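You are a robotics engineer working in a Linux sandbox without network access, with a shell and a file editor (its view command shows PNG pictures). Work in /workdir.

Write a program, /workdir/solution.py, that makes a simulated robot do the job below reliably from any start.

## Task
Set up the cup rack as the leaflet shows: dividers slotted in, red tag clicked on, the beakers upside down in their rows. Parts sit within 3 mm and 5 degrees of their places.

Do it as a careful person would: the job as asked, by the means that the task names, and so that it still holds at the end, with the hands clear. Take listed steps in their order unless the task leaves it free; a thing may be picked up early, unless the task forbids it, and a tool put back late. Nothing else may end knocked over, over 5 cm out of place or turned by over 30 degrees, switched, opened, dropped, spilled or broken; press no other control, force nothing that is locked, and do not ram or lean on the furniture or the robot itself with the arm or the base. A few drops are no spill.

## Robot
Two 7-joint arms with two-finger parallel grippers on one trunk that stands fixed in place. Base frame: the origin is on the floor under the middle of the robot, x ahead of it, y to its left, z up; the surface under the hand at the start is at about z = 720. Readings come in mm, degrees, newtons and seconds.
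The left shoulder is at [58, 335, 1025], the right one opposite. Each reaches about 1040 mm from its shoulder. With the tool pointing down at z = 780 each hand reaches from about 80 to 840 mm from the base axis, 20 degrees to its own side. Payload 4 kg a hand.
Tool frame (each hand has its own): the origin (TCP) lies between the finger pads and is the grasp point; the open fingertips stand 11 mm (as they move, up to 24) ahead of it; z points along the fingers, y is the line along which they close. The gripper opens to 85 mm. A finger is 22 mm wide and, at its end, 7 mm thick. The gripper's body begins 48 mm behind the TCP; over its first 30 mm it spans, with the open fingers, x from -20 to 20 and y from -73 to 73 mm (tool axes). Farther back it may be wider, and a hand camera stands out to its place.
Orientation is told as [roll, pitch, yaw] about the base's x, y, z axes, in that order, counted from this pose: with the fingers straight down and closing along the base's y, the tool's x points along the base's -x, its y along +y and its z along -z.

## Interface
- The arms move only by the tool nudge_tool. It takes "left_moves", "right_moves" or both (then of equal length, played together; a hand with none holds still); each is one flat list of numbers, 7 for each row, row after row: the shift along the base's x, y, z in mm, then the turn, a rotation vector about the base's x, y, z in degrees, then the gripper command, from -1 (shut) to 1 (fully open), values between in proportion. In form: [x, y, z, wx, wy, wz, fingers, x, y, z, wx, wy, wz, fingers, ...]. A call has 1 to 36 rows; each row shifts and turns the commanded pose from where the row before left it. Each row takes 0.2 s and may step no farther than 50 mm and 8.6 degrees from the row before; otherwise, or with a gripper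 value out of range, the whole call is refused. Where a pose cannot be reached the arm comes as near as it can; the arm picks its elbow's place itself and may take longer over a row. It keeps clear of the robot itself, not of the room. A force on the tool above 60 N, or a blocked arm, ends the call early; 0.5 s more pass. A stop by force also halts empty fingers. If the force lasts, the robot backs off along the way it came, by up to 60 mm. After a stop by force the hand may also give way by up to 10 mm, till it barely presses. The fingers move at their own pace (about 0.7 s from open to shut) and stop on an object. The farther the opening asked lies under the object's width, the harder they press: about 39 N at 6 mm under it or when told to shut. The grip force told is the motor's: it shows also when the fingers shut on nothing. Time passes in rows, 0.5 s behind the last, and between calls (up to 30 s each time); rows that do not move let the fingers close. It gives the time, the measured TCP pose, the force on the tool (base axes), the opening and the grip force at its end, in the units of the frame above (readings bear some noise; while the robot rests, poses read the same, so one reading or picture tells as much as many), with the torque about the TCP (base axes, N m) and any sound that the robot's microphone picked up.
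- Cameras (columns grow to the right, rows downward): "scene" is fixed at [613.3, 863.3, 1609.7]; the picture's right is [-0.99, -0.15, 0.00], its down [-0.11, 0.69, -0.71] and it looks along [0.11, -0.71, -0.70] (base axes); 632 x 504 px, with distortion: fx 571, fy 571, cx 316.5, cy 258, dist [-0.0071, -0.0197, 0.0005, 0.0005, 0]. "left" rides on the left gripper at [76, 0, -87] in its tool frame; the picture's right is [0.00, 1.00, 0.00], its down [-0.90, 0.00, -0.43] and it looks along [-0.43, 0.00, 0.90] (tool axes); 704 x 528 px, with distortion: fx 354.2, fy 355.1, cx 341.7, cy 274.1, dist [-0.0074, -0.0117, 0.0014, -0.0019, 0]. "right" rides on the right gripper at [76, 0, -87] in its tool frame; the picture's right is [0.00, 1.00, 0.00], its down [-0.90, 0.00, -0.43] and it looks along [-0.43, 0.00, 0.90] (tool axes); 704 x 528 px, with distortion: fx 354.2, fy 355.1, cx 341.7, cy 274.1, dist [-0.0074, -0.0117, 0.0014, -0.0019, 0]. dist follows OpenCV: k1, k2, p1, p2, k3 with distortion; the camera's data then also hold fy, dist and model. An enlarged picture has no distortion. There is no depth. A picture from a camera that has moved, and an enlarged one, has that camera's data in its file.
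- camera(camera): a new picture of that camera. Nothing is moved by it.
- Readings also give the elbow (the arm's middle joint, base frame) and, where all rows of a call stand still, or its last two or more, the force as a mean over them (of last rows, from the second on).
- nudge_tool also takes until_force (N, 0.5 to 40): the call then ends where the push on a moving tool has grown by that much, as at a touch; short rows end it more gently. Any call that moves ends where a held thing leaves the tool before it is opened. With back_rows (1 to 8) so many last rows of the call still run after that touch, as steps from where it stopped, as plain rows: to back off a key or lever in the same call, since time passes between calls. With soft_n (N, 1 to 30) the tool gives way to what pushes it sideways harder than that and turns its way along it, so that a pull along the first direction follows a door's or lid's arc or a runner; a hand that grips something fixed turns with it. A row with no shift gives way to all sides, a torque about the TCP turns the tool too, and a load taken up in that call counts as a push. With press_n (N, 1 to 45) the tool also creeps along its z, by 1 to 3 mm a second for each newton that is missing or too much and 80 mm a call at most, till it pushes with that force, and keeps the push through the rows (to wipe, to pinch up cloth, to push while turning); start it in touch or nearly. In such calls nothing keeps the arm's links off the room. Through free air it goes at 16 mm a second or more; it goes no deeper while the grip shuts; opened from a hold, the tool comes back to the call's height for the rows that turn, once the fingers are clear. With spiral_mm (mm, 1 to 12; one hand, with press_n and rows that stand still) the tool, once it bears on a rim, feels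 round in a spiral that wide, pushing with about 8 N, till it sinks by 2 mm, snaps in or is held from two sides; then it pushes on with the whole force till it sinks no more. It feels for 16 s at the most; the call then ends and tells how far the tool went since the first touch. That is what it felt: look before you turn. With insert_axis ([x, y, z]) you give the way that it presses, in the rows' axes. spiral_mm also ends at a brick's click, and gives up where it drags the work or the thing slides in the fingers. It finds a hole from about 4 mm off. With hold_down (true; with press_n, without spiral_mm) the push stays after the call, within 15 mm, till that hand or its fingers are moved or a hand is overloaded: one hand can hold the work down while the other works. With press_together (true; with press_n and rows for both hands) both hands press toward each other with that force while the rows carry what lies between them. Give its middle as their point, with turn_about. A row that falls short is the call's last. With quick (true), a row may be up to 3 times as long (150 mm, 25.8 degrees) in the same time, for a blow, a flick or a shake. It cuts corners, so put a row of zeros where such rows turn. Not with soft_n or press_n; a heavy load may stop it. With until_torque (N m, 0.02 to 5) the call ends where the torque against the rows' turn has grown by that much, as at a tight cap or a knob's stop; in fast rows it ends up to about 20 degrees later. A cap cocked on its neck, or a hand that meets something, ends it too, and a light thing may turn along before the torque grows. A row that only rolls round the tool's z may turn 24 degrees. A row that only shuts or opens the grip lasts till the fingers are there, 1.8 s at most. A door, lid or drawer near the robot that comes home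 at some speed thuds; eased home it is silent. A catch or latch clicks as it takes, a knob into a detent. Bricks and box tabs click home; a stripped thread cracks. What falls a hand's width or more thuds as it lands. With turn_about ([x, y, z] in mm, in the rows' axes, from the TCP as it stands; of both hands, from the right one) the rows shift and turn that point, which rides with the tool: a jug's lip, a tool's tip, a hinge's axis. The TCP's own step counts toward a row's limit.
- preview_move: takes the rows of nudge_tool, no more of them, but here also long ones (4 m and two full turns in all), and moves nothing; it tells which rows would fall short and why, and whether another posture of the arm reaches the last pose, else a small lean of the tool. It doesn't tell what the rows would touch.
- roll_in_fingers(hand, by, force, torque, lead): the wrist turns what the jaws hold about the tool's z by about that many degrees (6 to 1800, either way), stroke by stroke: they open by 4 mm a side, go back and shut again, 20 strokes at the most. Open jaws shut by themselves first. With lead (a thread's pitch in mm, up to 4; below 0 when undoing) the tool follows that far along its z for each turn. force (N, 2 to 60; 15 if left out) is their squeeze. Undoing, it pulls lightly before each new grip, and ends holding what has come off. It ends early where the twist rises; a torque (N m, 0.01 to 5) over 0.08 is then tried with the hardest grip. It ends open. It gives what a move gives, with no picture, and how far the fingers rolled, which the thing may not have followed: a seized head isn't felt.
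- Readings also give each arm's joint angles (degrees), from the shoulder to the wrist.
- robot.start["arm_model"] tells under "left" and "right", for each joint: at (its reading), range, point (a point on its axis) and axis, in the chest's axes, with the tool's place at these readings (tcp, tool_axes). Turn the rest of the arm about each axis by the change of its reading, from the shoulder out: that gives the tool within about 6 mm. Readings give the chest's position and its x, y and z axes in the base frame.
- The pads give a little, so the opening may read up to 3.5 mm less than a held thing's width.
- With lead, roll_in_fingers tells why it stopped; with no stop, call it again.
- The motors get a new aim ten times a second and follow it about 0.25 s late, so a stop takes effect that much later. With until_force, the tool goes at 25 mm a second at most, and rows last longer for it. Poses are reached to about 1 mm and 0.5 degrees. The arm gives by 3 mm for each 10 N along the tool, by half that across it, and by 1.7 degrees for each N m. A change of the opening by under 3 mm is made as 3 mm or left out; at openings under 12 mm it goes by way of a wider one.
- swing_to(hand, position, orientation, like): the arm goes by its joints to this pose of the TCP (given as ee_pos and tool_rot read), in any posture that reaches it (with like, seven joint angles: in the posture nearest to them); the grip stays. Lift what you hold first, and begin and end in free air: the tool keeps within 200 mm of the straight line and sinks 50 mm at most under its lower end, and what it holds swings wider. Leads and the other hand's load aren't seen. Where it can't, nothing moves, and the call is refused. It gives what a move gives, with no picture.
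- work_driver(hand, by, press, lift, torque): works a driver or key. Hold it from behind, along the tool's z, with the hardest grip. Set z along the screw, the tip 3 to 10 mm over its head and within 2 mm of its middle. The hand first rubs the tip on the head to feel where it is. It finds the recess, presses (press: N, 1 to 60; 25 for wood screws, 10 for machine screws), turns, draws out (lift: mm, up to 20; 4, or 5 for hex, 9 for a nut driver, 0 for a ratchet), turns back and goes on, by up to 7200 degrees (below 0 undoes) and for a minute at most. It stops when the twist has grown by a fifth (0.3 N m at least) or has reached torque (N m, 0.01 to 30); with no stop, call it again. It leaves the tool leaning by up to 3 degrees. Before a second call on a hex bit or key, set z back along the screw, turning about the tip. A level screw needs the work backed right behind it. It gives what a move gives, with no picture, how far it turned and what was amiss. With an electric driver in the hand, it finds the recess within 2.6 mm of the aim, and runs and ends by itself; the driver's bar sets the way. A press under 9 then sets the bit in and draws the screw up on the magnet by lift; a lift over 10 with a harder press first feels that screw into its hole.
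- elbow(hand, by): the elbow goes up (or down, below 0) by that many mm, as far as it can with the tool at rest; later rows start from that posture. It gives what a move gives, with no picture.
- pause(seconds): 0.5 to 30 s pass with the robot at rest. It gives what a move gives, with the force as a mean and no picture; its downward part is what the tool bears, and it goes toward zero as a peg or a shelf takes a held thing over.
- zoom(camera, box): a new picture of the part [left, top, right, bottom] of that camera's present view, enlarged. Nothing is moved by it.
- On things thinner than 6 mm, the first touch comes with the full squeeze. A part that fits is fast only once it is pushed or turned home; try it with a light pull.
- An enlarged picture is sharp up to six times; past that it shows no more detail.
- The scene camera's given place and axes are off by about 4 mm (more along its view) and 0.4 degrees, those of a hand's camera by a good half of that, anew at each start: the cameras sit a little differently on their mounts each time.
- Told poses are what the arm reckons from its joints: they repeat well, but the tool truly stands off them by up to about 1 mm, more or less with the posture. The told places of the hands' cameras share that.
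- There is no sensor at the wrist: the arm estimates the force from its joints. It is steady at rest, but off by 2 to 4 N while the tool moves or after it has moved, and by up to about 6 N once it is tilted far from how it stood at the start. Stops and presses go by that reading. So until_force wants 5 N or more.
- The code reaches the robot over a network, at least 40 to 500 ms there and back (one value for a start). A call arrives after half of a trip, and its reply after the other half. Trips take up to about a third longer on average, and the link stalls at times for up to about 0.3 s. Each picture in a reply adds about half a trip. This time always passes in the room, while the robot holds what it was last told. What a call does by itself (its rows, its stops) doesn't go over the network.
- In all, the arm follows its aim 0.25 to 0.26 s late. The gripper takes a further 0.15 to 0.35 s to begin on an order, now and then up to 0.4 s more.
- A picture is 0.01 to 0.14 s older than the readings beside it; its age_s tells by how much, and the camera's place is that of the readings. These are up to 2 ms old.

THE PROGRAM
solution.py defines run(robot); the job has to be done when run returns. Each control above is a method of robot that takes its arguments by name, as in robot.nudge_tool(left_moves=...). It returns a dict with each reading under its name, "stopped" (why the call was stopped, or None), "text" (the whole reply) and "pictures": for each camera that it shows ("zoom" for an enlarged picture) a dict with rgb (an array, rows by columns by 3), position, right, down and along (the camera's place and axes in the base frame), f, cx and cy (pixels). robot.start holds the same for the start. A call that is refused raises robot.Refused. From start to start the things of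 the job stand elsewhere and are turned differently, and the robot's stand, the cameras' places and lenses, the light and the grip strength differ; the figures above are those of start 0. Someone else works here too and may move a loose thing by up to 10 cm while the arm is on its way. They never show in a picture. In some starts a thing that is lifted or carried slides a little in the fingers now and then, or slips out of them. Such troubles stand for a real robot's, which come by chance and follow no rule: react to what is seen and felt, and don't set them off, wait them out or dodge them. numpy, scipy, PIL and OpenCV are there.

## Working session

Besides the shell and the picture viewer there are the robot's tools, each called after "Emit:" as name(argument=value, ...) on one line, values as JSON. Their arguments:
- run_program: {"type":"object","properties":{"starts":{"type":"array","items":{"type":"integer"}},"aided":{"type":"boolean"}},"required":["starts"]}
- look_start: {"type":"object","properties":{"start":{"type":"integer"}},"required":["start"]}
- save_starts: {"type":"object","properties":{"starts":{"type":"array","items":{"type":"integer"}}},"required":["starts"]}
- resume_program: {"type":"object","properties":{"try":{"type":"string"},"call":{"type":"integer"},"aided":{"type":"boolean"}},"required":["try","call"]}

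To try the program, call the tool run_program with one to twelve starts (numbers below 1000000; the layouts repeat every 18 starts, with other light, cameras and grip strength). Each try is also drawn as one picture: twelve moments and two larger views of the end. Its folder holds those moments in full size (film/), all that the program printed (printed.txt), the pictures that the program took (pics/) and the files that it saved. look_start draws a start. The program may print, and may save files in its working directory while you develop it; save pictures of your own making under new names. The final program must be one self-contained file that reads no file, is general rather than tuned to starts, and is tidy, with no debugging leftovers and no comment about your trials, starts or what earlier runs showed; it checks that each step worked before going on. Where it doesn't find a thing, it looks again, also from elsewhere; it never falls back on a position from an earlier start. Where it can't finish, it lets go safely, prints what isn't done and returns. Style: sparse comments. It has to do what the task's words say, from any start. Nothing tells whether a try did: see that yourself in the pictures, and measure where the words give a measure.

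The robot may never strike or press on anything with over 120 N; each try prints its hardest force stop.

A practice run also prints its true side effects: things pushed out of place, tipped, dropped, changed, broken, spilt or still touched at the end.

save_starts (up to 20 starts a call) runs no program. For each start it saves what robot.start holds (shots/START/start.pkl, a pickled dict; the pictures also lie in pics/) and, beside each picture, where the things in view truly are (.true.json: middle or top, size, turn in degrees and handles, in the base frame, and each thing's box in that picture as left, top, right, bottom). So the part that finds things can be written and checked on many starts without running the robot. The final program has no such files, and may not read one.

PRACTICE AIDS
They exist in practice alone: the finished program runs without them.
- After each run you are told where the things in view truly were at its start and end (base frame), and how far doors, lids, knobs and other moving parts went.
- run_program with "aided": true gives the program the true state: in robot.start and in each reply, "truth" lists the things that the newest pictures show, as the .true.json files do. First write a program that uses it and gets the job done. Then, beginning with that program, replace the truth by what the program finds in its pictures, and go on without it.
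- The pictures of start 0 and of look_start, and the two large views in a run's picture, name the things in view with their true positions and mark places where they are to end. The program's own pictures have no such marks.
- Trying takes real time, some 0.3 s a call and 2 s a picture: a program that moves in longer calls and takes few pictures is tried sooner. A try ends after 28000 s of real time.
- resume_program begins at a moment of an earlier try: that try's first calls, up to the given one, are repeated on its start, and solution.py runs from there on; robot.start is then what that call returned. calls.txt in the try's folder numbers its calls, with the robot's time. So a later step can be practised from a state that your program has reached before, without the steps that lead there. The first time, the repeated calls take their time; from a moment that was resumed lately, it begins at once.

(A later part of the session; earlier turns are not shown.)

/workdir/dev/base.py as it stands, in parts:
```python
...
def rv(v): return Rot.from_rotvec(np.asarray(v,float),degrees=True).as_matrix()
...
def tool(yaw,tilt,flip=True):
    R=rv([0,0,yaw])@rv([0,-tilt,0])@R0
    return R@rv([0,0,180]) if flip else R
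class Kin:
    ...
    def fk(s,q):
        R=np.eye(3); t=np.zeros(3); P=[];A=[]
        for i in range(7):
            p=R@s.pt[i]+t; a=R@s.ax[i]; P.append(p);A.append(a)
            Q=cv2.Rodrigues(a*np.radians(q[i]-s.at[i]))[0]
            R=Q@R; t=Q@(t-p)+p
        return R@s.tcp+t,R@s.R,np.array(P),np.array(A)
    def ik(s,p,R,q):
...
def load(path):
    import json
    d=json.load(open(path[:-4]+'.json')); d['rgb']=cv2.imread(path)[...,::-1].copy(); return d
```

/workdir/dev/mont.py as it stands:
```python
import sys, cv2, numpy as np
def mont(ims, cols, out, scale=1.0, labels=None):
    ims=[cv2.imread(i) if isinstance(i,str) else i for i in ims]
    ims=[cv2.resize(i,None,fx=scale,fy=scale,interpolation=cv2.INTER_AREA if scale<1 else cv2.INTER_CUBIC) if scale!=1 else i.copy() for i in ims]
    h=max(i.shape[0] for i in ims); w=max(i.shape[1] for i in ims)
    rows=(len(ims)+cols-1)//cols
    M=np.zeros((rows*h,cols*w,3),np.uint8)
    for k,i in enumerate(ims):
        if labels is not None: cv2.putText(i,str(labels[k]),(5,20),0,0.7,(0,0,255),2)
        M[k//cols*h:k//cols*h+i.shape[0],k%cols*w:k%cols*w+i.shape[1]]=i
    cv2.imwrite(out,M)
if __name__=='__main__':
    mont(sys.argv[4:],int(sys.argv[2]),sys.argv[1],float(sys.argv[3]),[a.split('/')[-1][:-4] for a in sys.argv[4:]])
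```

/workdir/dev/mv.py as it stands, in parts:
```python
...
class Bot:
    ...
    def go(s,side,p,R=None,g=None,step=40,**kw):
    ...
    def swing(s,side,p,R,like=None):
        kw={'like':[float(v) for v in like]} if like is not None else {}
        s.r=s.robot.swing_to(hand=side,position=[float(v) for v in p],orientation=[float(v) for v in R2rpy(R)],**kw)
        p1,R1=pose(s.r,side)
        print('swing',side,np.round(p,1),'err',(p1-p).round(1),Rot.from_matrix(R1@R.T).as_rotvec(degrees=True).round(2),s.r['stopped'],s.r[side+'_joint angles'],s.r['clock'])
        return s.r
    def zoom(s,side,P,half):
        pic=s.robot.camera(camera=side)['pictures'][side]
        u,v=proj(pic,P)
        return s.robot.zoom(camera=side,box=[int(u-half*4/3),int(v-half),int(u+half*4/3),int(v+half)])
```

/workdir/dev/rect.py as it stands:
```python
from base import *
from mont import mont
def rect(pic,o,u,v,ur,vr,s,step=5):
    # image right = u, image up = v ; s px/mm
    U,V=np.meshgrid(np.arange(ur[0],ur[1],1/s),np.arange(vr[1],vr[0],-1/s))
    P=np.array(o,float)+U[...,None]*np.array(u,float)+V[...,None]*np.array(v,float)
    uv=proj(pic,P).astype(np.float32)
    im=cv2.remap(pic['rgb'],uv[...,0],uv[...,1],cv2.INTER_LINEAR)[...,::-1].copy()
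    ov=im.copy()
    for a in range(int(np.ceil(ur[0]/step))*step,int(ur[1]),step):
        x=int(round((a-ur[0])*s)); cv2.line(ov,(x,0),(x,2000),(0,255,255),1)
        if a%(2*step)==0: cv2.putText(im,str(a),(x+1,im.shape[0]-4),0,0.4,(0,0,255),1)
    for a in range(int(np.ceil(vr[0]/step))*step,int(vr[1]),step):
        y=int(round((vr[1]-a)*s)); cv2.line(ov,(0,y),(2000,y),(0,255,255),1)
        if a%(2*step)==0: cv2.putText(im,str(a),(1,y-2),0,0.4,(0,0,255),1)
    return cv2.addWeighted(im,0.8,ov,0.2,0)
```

View /workdir/dev/a.png

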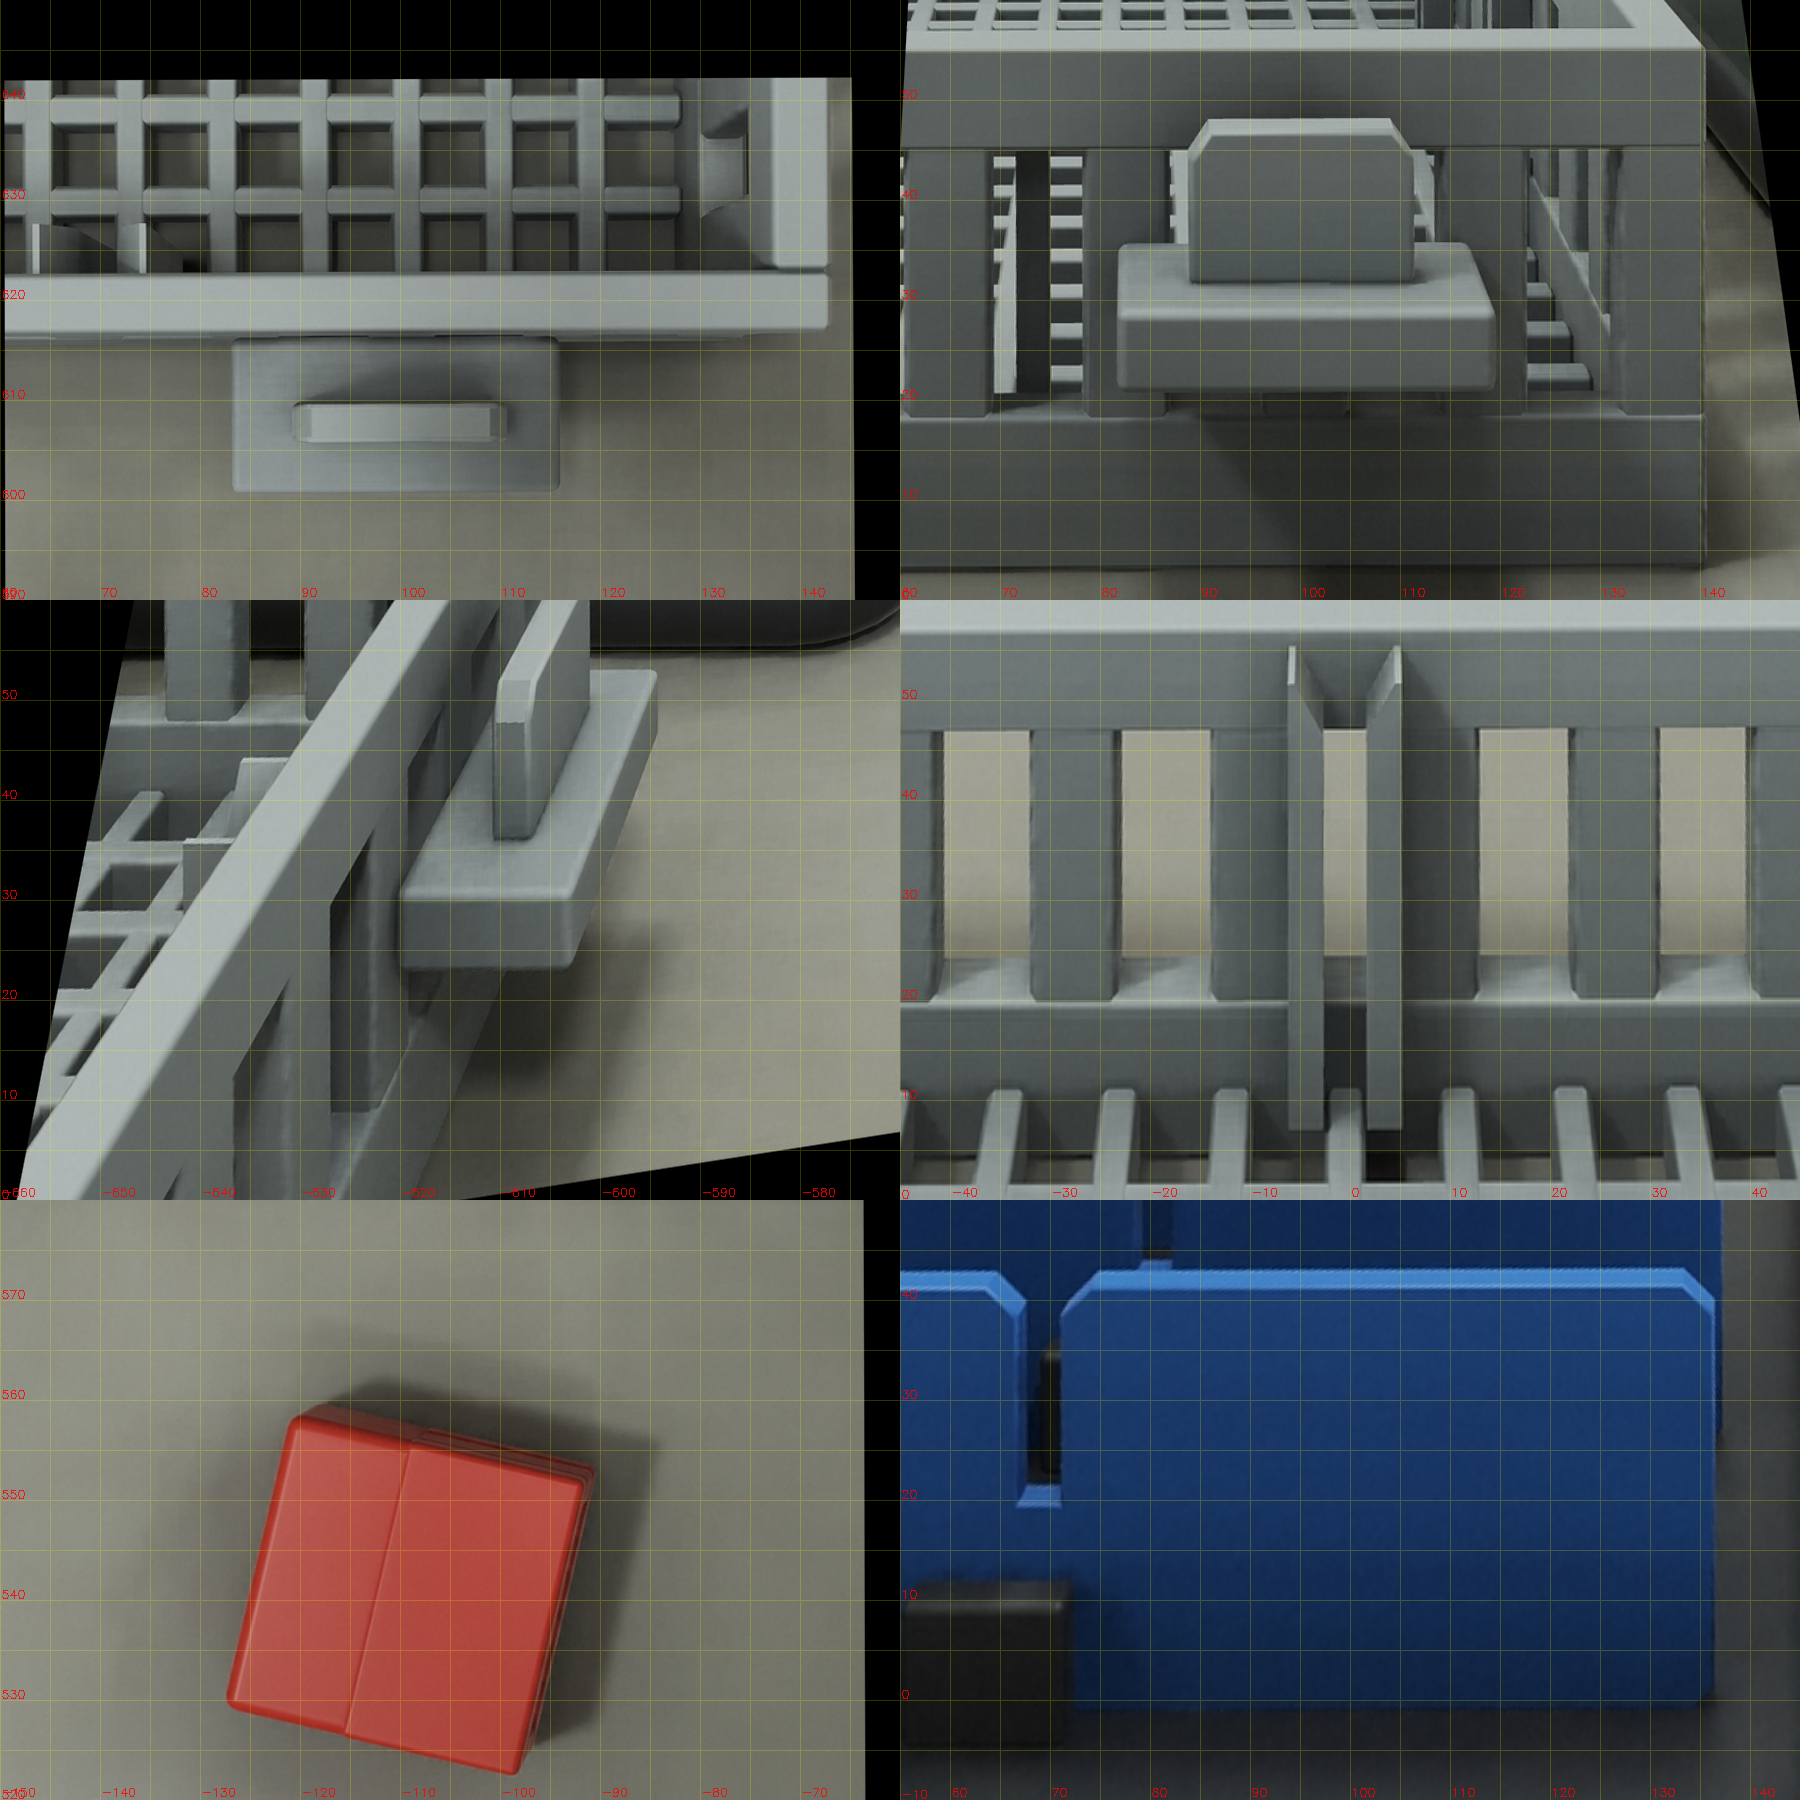

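```bash
cd /workdir/dev; cat > t_ik.py <<'E'
from base import *
import pickle
d=pickle.load(open('../shots/8/start.pkl','rb')); k=Kin(d,'left')
seq=[([560,60,900],tool(0,25),[51.6, 32.3, 23.2, 99.7, 3.2, 29.2, -36.6]),
([580,-110,850],tool(0,25),[60.2, 50.8, 23.4, 72.9, 0.4, 41.3, -48.0]),
([700,-16,900],tool(0,25),[42.2, 50.6, 18.3, 61.6, -1.2, 48.0, -32.4]),
([640,-16,830],tool(0,60),[82.5, 69.8, 58.5, 103.6, -5.2, -9.6, -63.8]),
([640,-16,900],tool(0,40),[63.7, 44.6, 35.9, 90.9, 6.5, 19.2, -48.9]),
([470,-100,900],tool(0,60),[94.0, 48.2, 34.5, 106.4, 74.6, 32.7, -139.6]),
([470,-100,760],tool(0,85),[66.4, 81.5, -14.5, 94.8, 112.1, 97.0, -171.1]),
([470,-100,900],tool(0,60),[52.4, 48.9, -29.7, 104.4, 98.3, 74.8, -142.5]),
([540,100,900],tool(-70,60),[-43.8, 65.4, -67.8, 116.5, 175.6, -5.2, -97.1]),
([560,20,790],tool(-80,75),[-36.0, 96.7, -66.0, 99.4, 161.4, -14.4, -56.2]),
([540,100,900],tool(-70,60),[-42.9, 62.6, -64.9, 116.4, 145.4, -6.9, -68.6]),
([600,480,900],tool(-60,60),[-65.5, 62.2, -43.3, 80.8, 153.8, -59.2, -65.4]),
([620,500,800],tool(-60,80),[-66.2, 87.6, -45.2, 64.7, 151.5, -69.1, -53.0]),
([600,480,900],tool(-60,60),[-65.7, 61.9, -43.6, 81.4, 154.1, -58.4, -66.0]),
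([520,200,900],tool(0,30),[-19.2, 33.3, -59.1, 121.9, 82.7, 42.1, -96.3]),
([600,100,900],tool(40,50),[26.4, 51.6, -35.8, 88.0, 80.4, 81.7, -133.4]),
([500,150,1000],tool(0,0),[-15.4, 43.0, -72.7, 81.9, 40.8, 84.1, -56.0]),
([500,150,1000],tool(-45,0),[-17.1, 48.9, -82.7, 82.1, 48.5, 89.4, -17.1]),
([500,150,1000],tool(-90,0),[-16.3, 55.1, -91.5, 81.3, 55.5, 96.4, 22.5])]
for a,b in zip(seq,seq[1:]):
    q=np.array(a[2]); w=Rot.from_matrix(b[1]@a[1].T).as_rotvec(degrees=True)
    for t in np.linspace(0,1,20):
        q2=k.ik(np.array(a[0])*(1-t)+np.array(b[0])*t,rv(w*t)@a[1],q)
        if q2 is not None: q=q2
    print((q-b[2]).round(0), (k.fk(q)[2][3]-k.fk(b[2])[2][3]).round(), (k.fk(b[2])[0]-b[0]).round(1))
E
python3 t_ik.py; cd ..; cat > dev/e3.py <<'E'
def run(robot):
    b=Bot(robot)
    k=Kin(robot.start,'left'); kr=Kin(robot.start,'right')
    def sw(s,p,R,q0):
        q=(k if s=='left' else kr).ik(np.array(p,float),R,q0); print(q)
        b.swing(s,p,R,q)
    sw('left',[500,200,1000],tool(0,0),[20,30,0,90,0,60,0])
    print(robot.preview_move(left_moves=[300,0,0,0,0,0,1])['text'])
    print(robot.preview_move(left_moves=[100,0,0,0,0,0,1]))
    sw('right',[500,-80,1000],tool(85,105),[20,40,40,100,0,20,0])
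    for g,yaw in ((1,0),(1,-90),(0.3,-90),(-0.4,-90),(-1,-90),(-1,0)):
        b.go('left',[500,200,1000],tool(yaw,0),g=g)
        robot.camera(camera='right')
        b.zoom('right',[500,200,1030],90)
    robot.camera(camera='left')
    b.go('left',[500,300,1000],tool(0,0),g=1)
    b.go('right',[540,-60,900],tool(85,60))
    b.go('right',[535,0,800],tool(85,60))
    b.zoom('right',[540,110,726],44)
E
cat dev/base.py dev/mv.py dev/e3.py > solution.py
```

```text
[ 0.  0.  0.  0. -0. -0.  0.] [-0. -1. -1.] [-0.  -0.1  0.8]
[ 0. -0.  0.  0. -0. -0.  0.] [-1. -1.  0.] [-0.4 -0.2 -0.3]
[ 0. -0. -0.  0. -1. -0.  1.] [-1.  0.  2.] [ 1.1  0.6 -1.1]
[-1. -0. -1. -0. -0.  0.  0.] [3. 2. 0.] [-1.2 -0.7  0.7]
[ 17.  17.  34.   0. -75. -20.  64.] [-113.  -45. -104.] [ 0.2 -0.3 -0. ]
[ 41.  10.  60.   2. -41. -57.  -1.] [-289.  -25.  -77.] [-0.1  0.4 -0.1]
[-0.  0. -1.  0.  0.  0. -0.] [ 2.  1. -1.] [ 0.1 -0.3  0.5]
[-0.  0.  0. -0. -4. -0.  4.] [-0.  1. -1.] [-0.   0.1 -1.1]
[ -1.   1.  -2.   0.  11.   1. -10.] [-4.  3. -8.] [ 1.  -0.9 -0.7]
[-0.  1. -1.  0.  4.  1. -3.] [ 2.  4. -8.] [-0.   1.1  0.9]
[-2.  1. -5.  0.  5.  2. -4.] [-9.  9. -9.] [ 0.   0.2 -0. ]
[-0.  1. -1.  0.  1.  0. -0.] [-3.  1. -4.] [ 0.4  0.6 -0. ]
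[ 1. -0.  1. -0. -1. -1.  1.] [ 3. -3.  3.] [-0.4 -0.2 -0.2]
[ 1. -1.  2.  0. -1. -2.  1.] [-5. -7.  5.] [-0.4  0.6 -0.1]
[-2.  1. -3.  0.  2.  2. -0.] [ 8.  7. -6.] [0.7 1.1 0.1]
[ 0. -0.  1. -0. -0. -0.  0.] [-1. -2.  2.] [-0.3 -0.6  0.4]
[ 0.  0.  0. -0.  0.  1. -0.] [ 2. -2. -1.] [ 0.2  1.1 -0.2]
[-0. -0. -0.  0. -0. -0.  0.] [-1.  2.  1.] [ 0.1 -1.3  0.2]
```

```bash
cd /workdir/dev; python3 - <<'E'
from base import *
import pickle
d=pickle.load(open('../shots/8/start.pkl','rb')); k=Kin(d,'right')
for q0 in ([20,40,40,100,0,20,0],[0,20,0,120,90,90,0],[0,20,0,120,-90,90,0],[20,20,20,120,-90,90,90]):
  q=q0
  for p,R in (([500,-80,1000],tool(85,105)),([540,-60,900],tool(85,60)),([535,0,800],tool(85,60))):
    q=k.ik(np.array(p,float),R,q); print(q.round(),k.fk(q)[2][[3,5]].round().tolist())
  print()
E
```

```text
[-44.  85. -61. 109. 122. -48. -24.] [[354.0, -628.0, 1067.0], [474.0, -378.0, 920.0]]
[-27.  54. -43. 103. 130. -35. -53.] [[360.0, -488.0, 1275.0], [517.0, -327.0, 1055.0]]
[-21.  71. -48. 103. 126. -20. -40.] [[426.0, -481.0, 1169.0], [512.0, -267.0, 955.0]]
Traceback (most recent call last):
  File "<stdin>", line 7, in <module>
AttributeError: 'NoneType' object has no attribute 'round'
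```

```bash
cd /workdir; cat > dev/e3.py <<'E'
def run(robot):
    b=Bot(robot)
    k=Kin(robot.start,'left'); kr=Kin(robot.start,'right')
    def sw(s,p,R,q0):
        q=(k if s=='left' else kr).ik(np.array(p,float),R,q0); print(q)
        b.swing(s,p,R,q)
    sw('right',[500,-200,1000],tool(0,0),[30,30,30,90,-20,70,0])
    print(robot.preview_move(right_moves=[300,0,0,0,0,0,1])['text'])
    print(robot.preview_move(right_moves=[100,0,0,0,0,0,1]))
    sw('left',[500,60,1000],tool(-88,112),[-44,85,-61,109,-122,48,24])
    for g,yaw in ((1,0),(1,90),(0.3,90),(-0.4,90),(-1,90),(-1,0)):
        b.go('right',[500,-200,1000],tool(yaw,0),g=g)
        b.zoom('left',[500,-200,1060],120)
    robot.camera(camera='right')
    b.go('left',[500,300,1000],tool(-45,70),g=1)
    b.go('right',[520,-20,900],tool(55,45),g=1)
    b.go('right',[515,10,790],tool(55,55))
    b.zoom('right',[540,110,726],44)
E
cat dev/base.py dev/mv.py dev/e3.py > solution.py; cd dev;  python3 - <<'E'
from base import *
import pickle
d=pickle.load(open('../shots/8/start.pkl','rb')); k=Kin(d,'right')
q=[30,30,30,90,-20,70,0]
for p,R in (([500,-200,1000],tool(0,0)),([500,-200,1000],tool(90,0)),([500,-200,1000],tool(0,0)),([520,-20,900],tool(55,45)),([515,10,790],tool(55,55))):
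    q=k.ik(np.array(p,float),R,q); print(q.round(),k.fk(q)[2][[3,5]].round().tolist())
k=Kin(d,'left');q=k.ik(np.array([500,60,1000.]),tool(-88,112),[-44,85,-61,109,-122,48,24]); print(q.round(),k.fk(q)[2][[3,5]].round().tolist())
E
```

```text
[ 38.  24.  31.  87. -13.  72.  -4.] [[202.0, -229.0, 1407.0], [500.0, -200.0, 1309.0]]
[24. 23. 12. 87. -5. 71. 78.] [[211.0, -268.0, 1412.0], [500.0, -200.0, 1309.0]]
[ 37.  24.  31.  87. -13.  72.  -4.] [[203.0, -229.0, 1407.0], [500.0, -200.0, 1309.0]]
[-16.  43. -55. 120. -45. -12.  84.] [[329.0, -416.0, 1337.0], [394.0, -199.0, 1119.0]]
[-18.  79. -63. 126. -15. -44.  83.] [[449.0, -465.0, 1113.0], [369.0, -198.0, 967.0]]
[-30.  78. -42. 105. -72.  73. 166.] [[411.0, 544.0, 1116.0], [490.0, 347.0, 884.0]]
```

```bash
cd /workdir; sed -i 's/tool(55,45)/tool(42,45)/; s/\[515,10,790\],tool(55,55)/[500,20,790],tool(42,55)/' dev/e3.py; cat dev/base.py dev/mv.py dev/e3.py > solution.py
```

```text
(no output)
```

Emit:
run_program(starts=[8], aided=true)

```text
start 8: the program crashed; ended at 9 s after 4 calls; force stops 0; side effects: none; picture: runs/006_start8/film.png
truly, at the start (base frame, mm): cup rack middle [717.0, -16.0, 747.0], turned -90.0 degrees; long divider middle [727.0, 356.0, 747.0], turned 180.0 degrees; long divider middle [727.0, 318.0, 747.0], turned 180.0 degrees; short divider middle [763.0, 278.0, 747.0], turned 180.0 degrees; short divider middle [763.0, 238.0, 747.0], turned 180.0 degrees; short divider middle [763.0, 198.0, 747.0], turned 180.0 degrees; espresso beaker middle [617.0, -306.0, 763.0], turned 0.0 degrees; espresso beaker middle [617.0, -232.0, 763.0], turned 0.0 degrees; espresso beaker middle [763.0, -380.0, 763.0], turned 0.0 degrees; espresso beaker middle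 [617.0, -380.0, 763.0], turned 0.0 degrees; espresso beaker middle [836.0, -306.0, 763.0], turned 0.0 degrees; espresso beaker middle [836.0, -232.0, 763.0], turned 0.0 degrees; espresso beaker middle [763.0, -306.0, 763.0], turned 0.0 degrees; espresso beaker middle [763.0, -232.0, 763.0], turned 0.0 degrees; espresso beaker middle [690.0, -306.0, 763.0], turned 0.0 degrees; espresso beaker middle [690.0, -232.0, 763.0], turned 0.0 degrees
truly, at the end (base frame, mm): cup rack middle [717.0, -16.0, 747.0], turned -90.0 degrees; long divider middle [727.0, 356.0, 747.0], turned 180.0 degrees; long divider middle [727.0, 318.0, 747.0], turned 180.0 degrees; short divider middle [763.0, 278.0, 747.0], turned 180.0 degrees; short divider middle [763.0, 238.0, 747.0], turned 180.0 degrees; short divider middle [763.0, 198.0, 747.0], turned 180.0 degrees; espresso beaker middle [617.0, -306.0, 763.0], turned 0.0 degrees; espresso beaker middle [617.0, -232.0, 763.0], turned 0.0 degrees; espresso beaker middle [763.0, -380.0, 763.0], turned 0.0 degrees; espresso beaker middle [617.0, -380.0, 763.0], turned 0.0 degrees; espresso beaker middle [836.0, -306.0, 763.0], turned 0.0 degrees; espresso beaker middle [836.0, -232.0, 763.0], turned 0.0 degrees; espresso beaker middle [763.0, -306.0, 763.0], turned 0.0 degrees; espresso beaker middle [763.0, -232.0, 763.0], turned 0.0 degrees; espresso beaker middle [690.0, -306.0, 763.0], turned 0.0 degrees; espresso beaker middle [690.0, -232.0, 763.0], turned 0.0 degrees
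], 'yaw': 0.0, 'tilt': 180, 'foot_top_z': [726.0, 800.0]}, {'name': 'espresso beaker', 'centre': [617.0, -232.0, 763.0], 'size': [56.0, 56.0, 74.0], 'yaw': 0.0, 'tilt': 180, 'foot_top_z': [726.0, 800.0]}, {'name': 'espresso beaker', 'centre': [763.0, -380.0, 763.0], 'size': [56.0, 56.0, 74.0], 'yaw': 0.0, 'tilt': 180, 'foot_top_z': [726.0, 800.0]}, {'name': 'espresso beaker', 'centre': [617.0, -380.0, 763.0], 'size': [56.0, 56.0, 74.0], 'yaw': 0.0, 'tilt': 180, 'foot_top_z': [726.0, 800.0]}, {'name': 'espresso beaker', 'centre': [836.0, -306.0, 763.0], 'size': [56.0, 56.0, 74.0], 'yaw': 0.0, 'tilt': 180, 'foot_top_z': [726.0, 800.0]}, {'name': 'espresso beaker', 'centre': [836.0, -232.0, 763.0], 'size': [56.0, 56.0, 74.0], 'yaw': 0.0, 'tilt': 180, 'foot_top_z': [726.0, 800.0]}, {'name': 'espresso beaker', 'centre': [763.0, -306.0, 763.0], 'size': [56.0, 56.0, 74.0], 'yaw': 0.0, 'tilt': 180, 'foot_top_z': [726.0, 800.0]}, {'name': 'espresso beaker', 'centre': [763.0, -232.0, 763.0], 'size': [56.0, 56.0, 74.0], 'yaw': 0.0, 'tilt': 180, 'foot_top_z': [726.0, 800.0]}, {'name': 'espresso beaker', 'centre': [690.0, -306.0, 763.0], 'size': [56.0, 56.0, 74.0], 'yaw': 0.0, 'tilt': 180, 'foot_top_z': [726.0, 800.0]}, {'name': 'espresso beaker', 'centre': [690.0, -232.0, 763.0], 'size': [56.0, 56.0, 74.0], 'yaw': 0.0, 'tilt': 180, 'foot_top_z': [726.0, 800.0]}], 'pictures': {}}
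[-30.4041059   78.07633175 -42.44074627 104.54125711 -72.37043178
  72.85917588 166.41136442]
Traceback (most recent call last):
  File "solution.py", line 86, in run
    sw('left',[500,60,1000],tool(-88,112),[-44,85,-61,109,-122,48,24])
    ~~^^^^^^^^^^^^^^^^^^^^^^^^^^^^^^^^^^^^^^^^^^^^^^^^^^^^^^^^^^^^^^^^
  File "solution.py", line 82, in sw
    b.swing(s,p,R,q)
    ~~~~~~~^^^^^^^^^
  File "solution.py", line 69, in swing
    s.r=s.robot.swing_to(hand=side,position=[float(v) for v in p],orientation=[float(v) for v in R2rpy(R)],**kw)
        ~~~~~~~~~~~~~~~~^^^^^^^^^^^^^^^^^^^^^^^^^^^^^^^^^^^^^^^^^^^^^^^^^^^^^^^^^^^^^^^^^^^^^^^^^^^^^^^^^^^^^^^^
Refused: it found no way there; nothing moved
```

```bash
cd /workdir; ls runs/006*/pics/*.png | xargs -n1 basename | tr '\n' ' '; cut -c1-400 runs/006*/printed.txt; cd dev; python3 - <<'E'
from rect import *
import glob
f=sorted(glob.glob('../runs/006*/pics/*zoom.png'))
ims=[rect(load(a),[500,-200,1000],[-1,0,0],[0,0,1],(-120,120),(-40,200),2.6,10) for a in f[:6]]
mont(ims,3,'a.png')
mont([f[6],sorted(glob.glob('../runs/006*/pics/*right.png'))[1]],2,'b.png')
E
```

```text
000_left.png 000_right.png 000_scene.png [ 37.50390866  24.06404956  31.49248357  87.48084025 -12.94164628
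  72.09747808  -4.24540443]
swing right [ 500 -200 1000] err [-0.1  0.  -0.5] [ 0.   0.  -0.1] None [38.5, 24.3, 33.0, 87.6, -13.6, 72.2, -3.7] 8.6
right hand would fall short: row 1 (row 1: joint 4 at its end (1 is at the shoulder); short by 74.0 mm and 0.0 degrees; no clear posture reaches the last pose from here; it does with the tool turned by [21.0, -21.0, 0.0] degrees about the base axes)
{'stopped': None, 'text': 'every row is in reach', 'every row is in reach': '', 'truth': [{'name': 'cup rack', 'centre': [717.0, -16.0, 747.0], 'size': [285.0, 233.0, 54.0], 'yaw': -90.0, 'tilt': 0, 'foot_top_z': [720.0, 774.0]}, {'name': 'long divider', 'centre': [727.0, 356.0, 747.0], 'size': [271.0, 3.0, 42.0], 'yaw': 180.0, 'tilt': 0, 'foot_top_z': [726.0, 768.0]}, {'name': 'long divider', 'ce
[-30.4041059   78.07633175 -42.44074627 104.54125711 -72.37043178
  72.85917588 166.41136442]
Traceback (most recent call last):
  File "solution.py", line 86, in run
    sw('left',[500,60,1000],tool(-88,112),[-44,85,-61,109,-122,48,24])
    ~~^^^^^^^^^^^^^^^^^^^^^^^^^^^^^^^^^^^^^^^^^^^^^^^^^^^^^^^^^^^^^^^^
  File "solution.py", line 82, in sw
    b.swing(s,p,R,q)
    ~~~~~~~^^^^^^^^^
  File "solution.py", line 69, in swing
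    s.r=s.robot.swing_to(hand=side,position=[float(v) for v in p],orientation=[float(v) for v in R2rpy(R)],**kw)
        ~~~~~~~~~~~~~~~~^^^^^^^^^^^^^^^^^^^^^^^^^^^^^^^^^^^^^^^^^^^^^^^^^^^^^^^^^^^^^^^^^^^^^^^^^^^^^^^^^^^^^^^^
Refused: it found no way there; nothing movedTraceback (most recent call last):
  File "<stdin>", line 5, in <module>
  File "/workdir/dev/mont.py", line 5, in mont
    h=max(i.shape[0] for i in ims); w=max(i.shape[1] for i in ims)
ValueError: max() iterable argument is empty
```

View /workdir/dev/a.png

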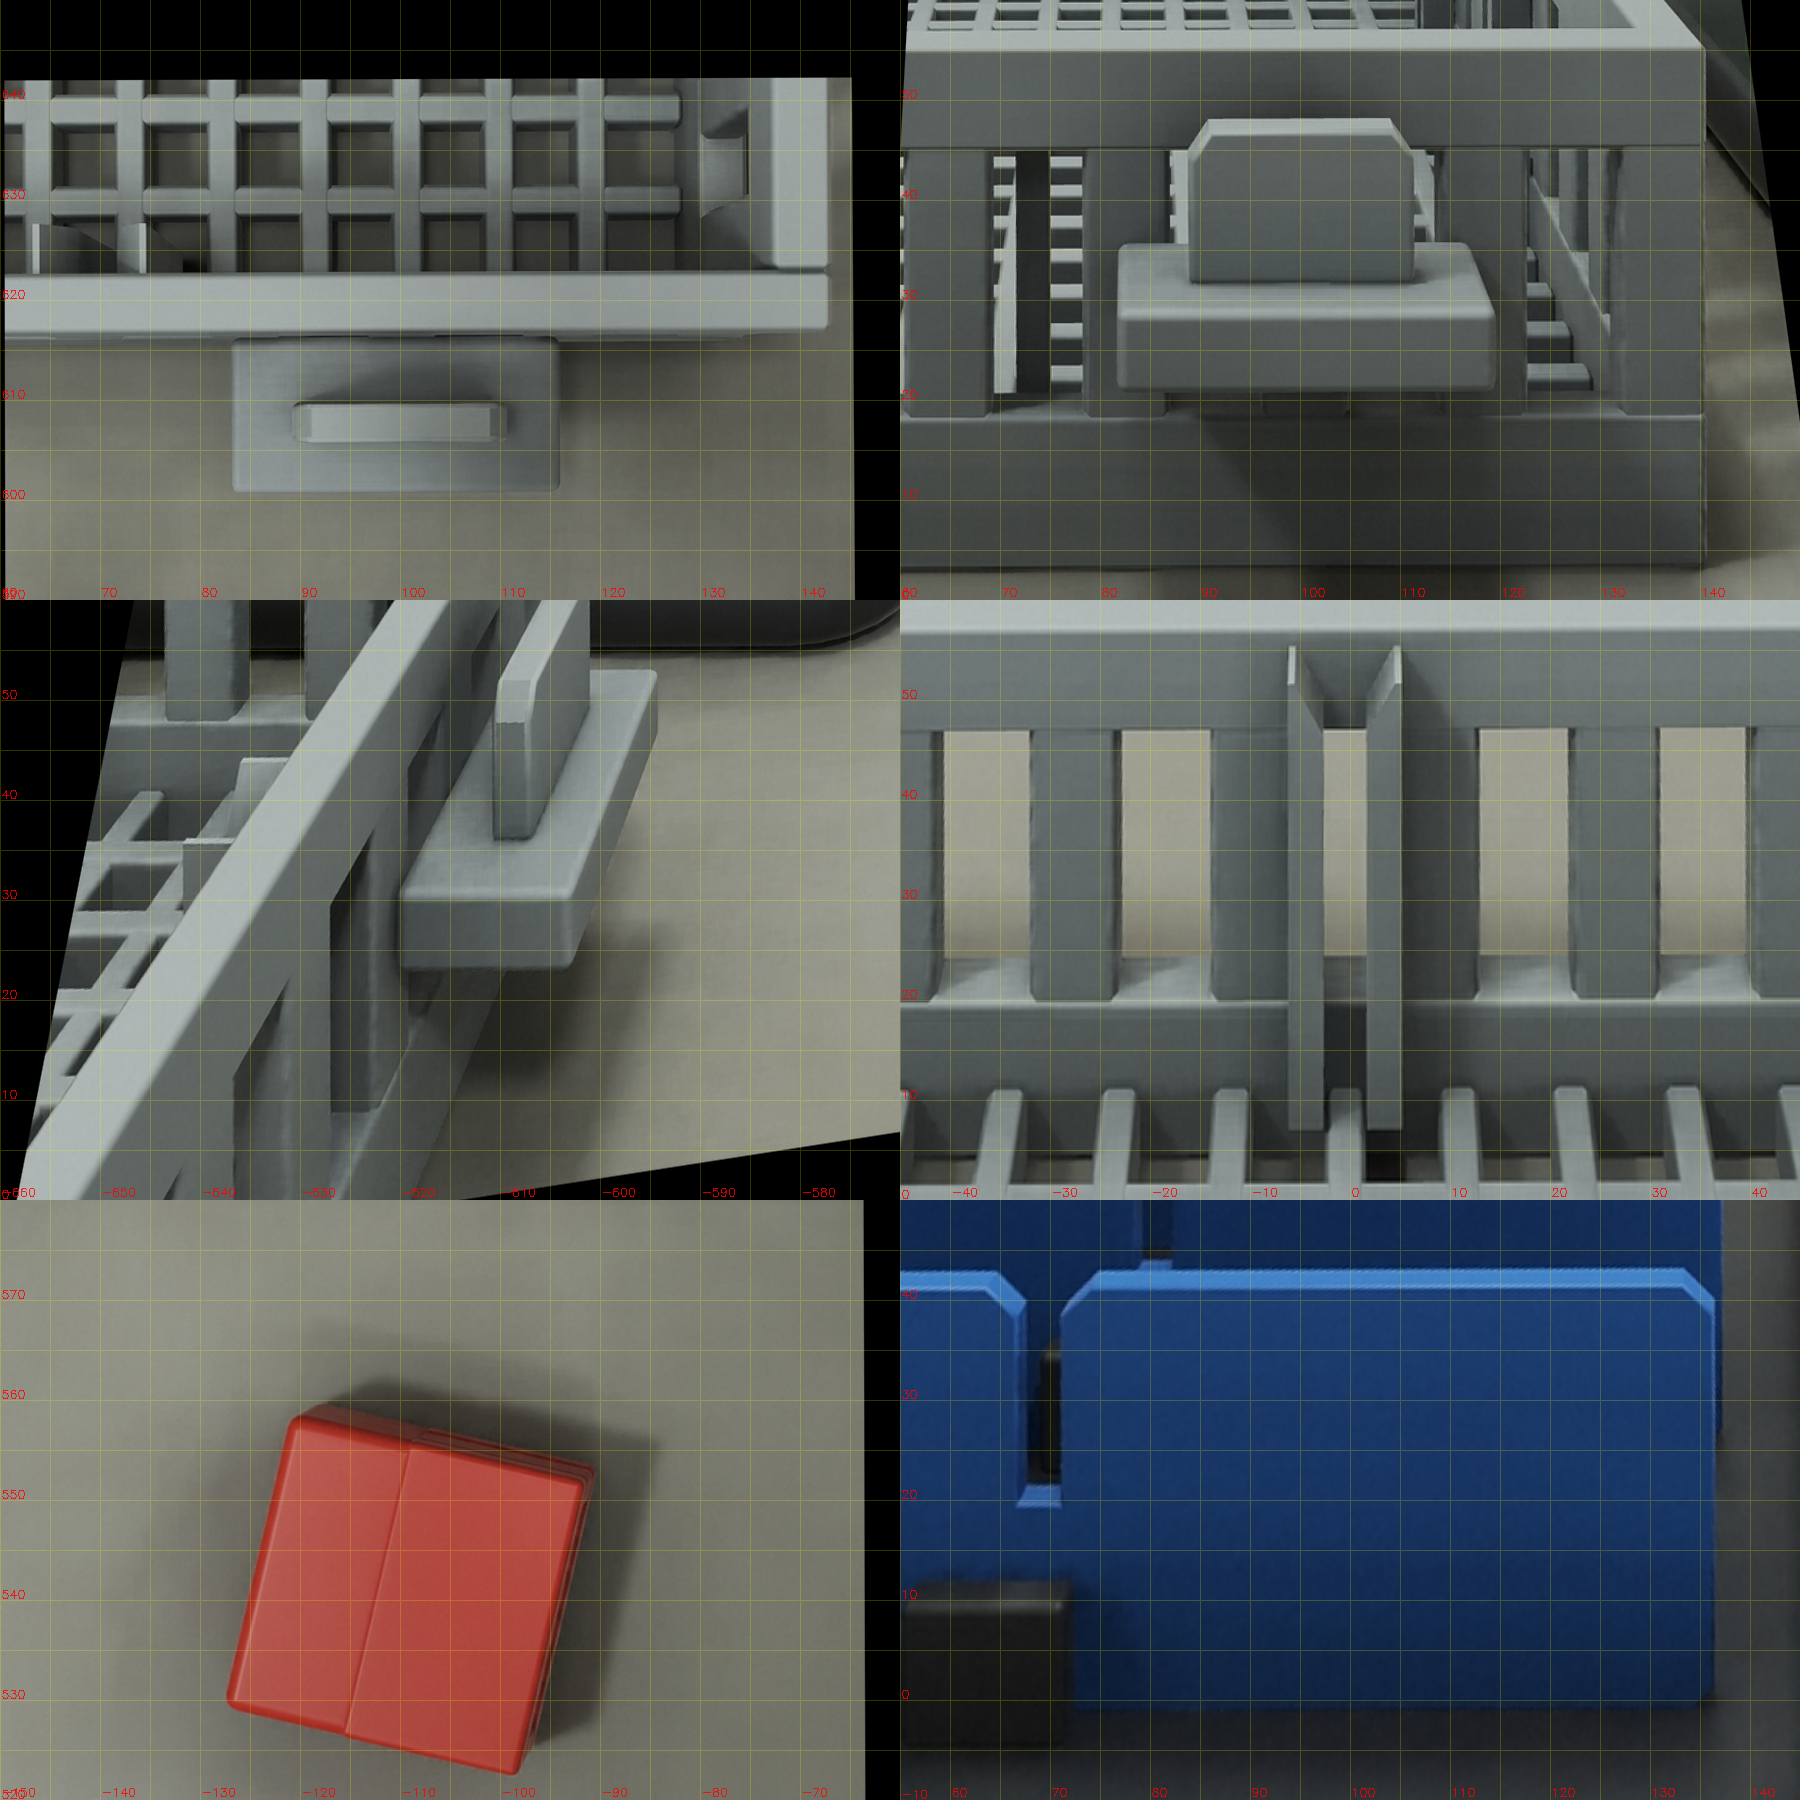

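View /workdir/dev/b.png

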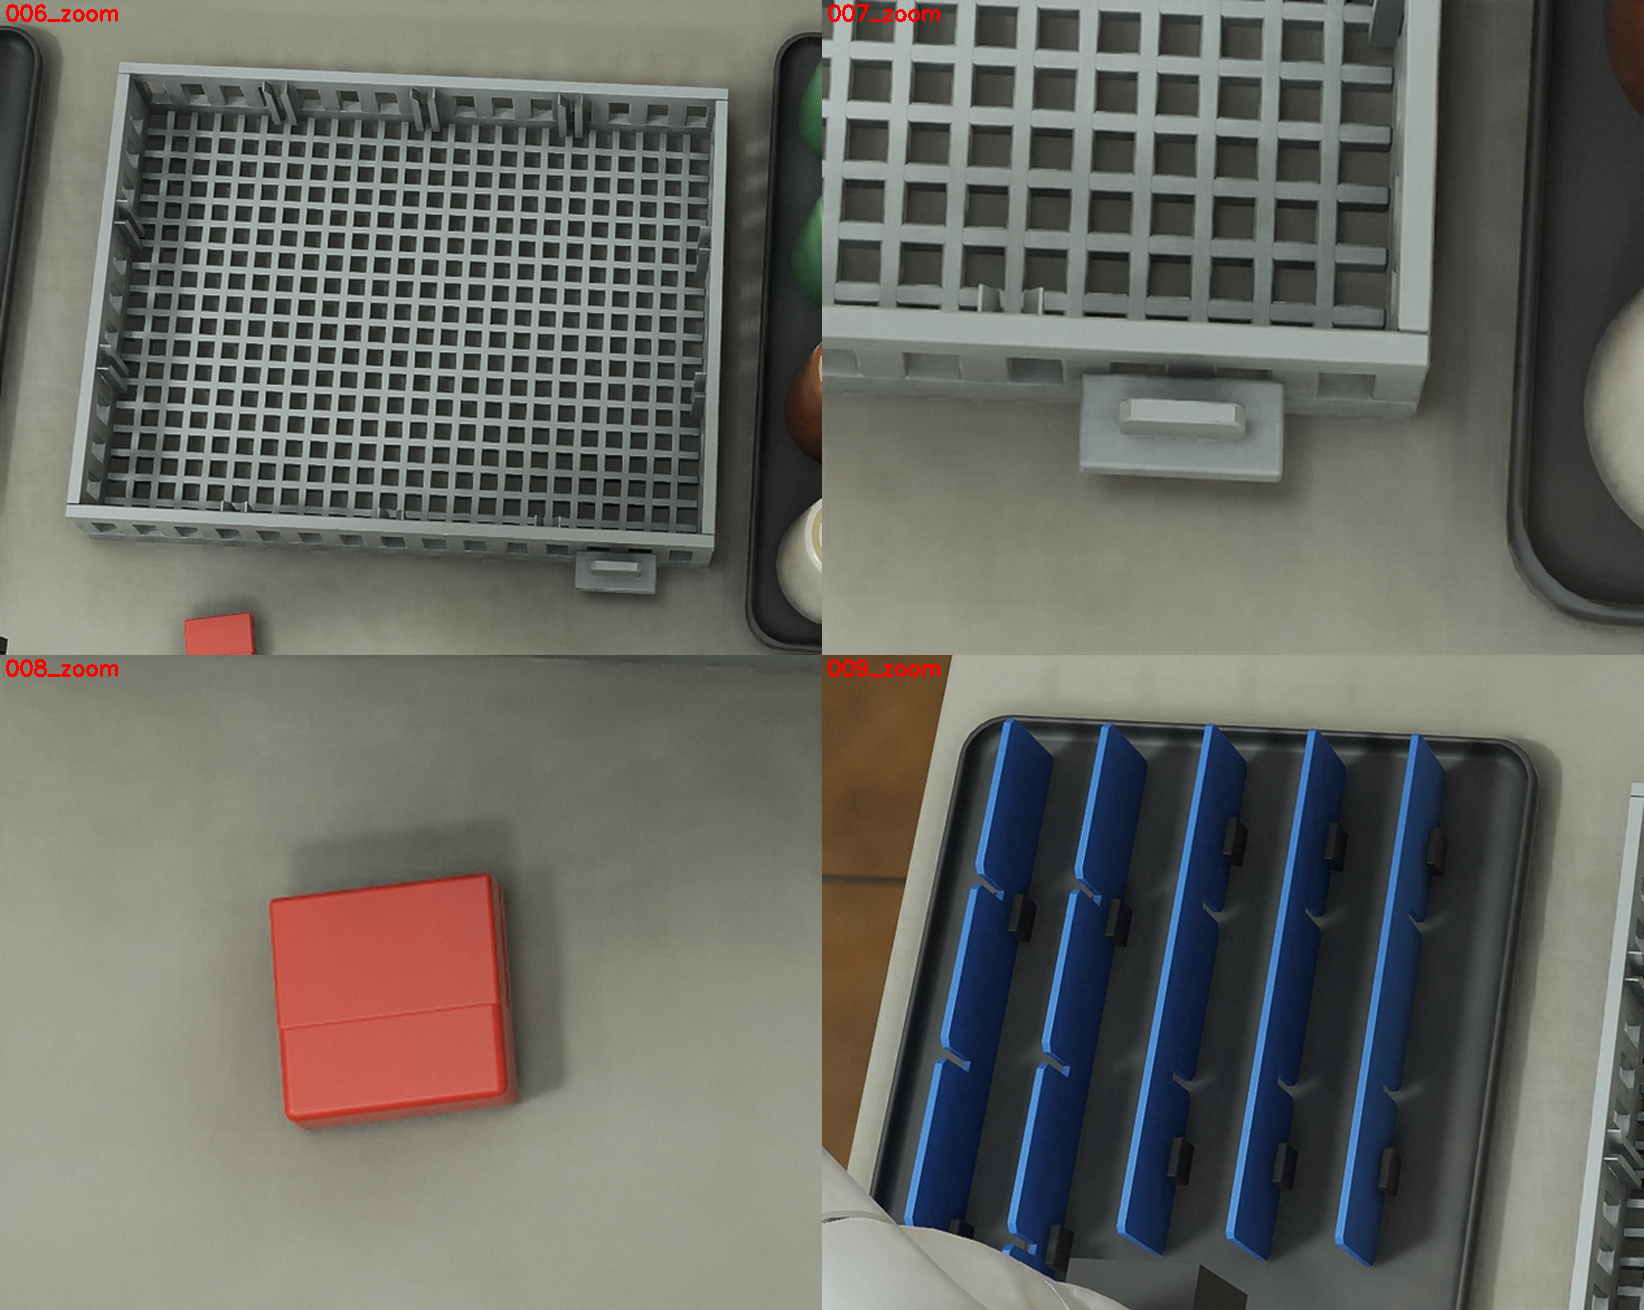

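```bash
cd /workdir; python3 - <<'E'
s=open('dev/e3.py').read()
s=s.replace("    print(robot.preview_move(right_moves=[100,0,0,0,0,0,1]))\n","")
s=s.replace("sw('left',[500,60,1000],tool(-88,112),[-44,85,-61,109,-122,48,24])","sw('left',[560,150,1000],tool(-70,40),[-20,40,-40,100,0,30,0]); b.go('left',[520,60,1000],tool(-85,108))")
open('dev/e3.py','w').write(s)
E
cat dev/base.py dev/mv.py dev/e3.py > solution.py; rm dev/a.png dev/b.png
```

```text
(no output)
```

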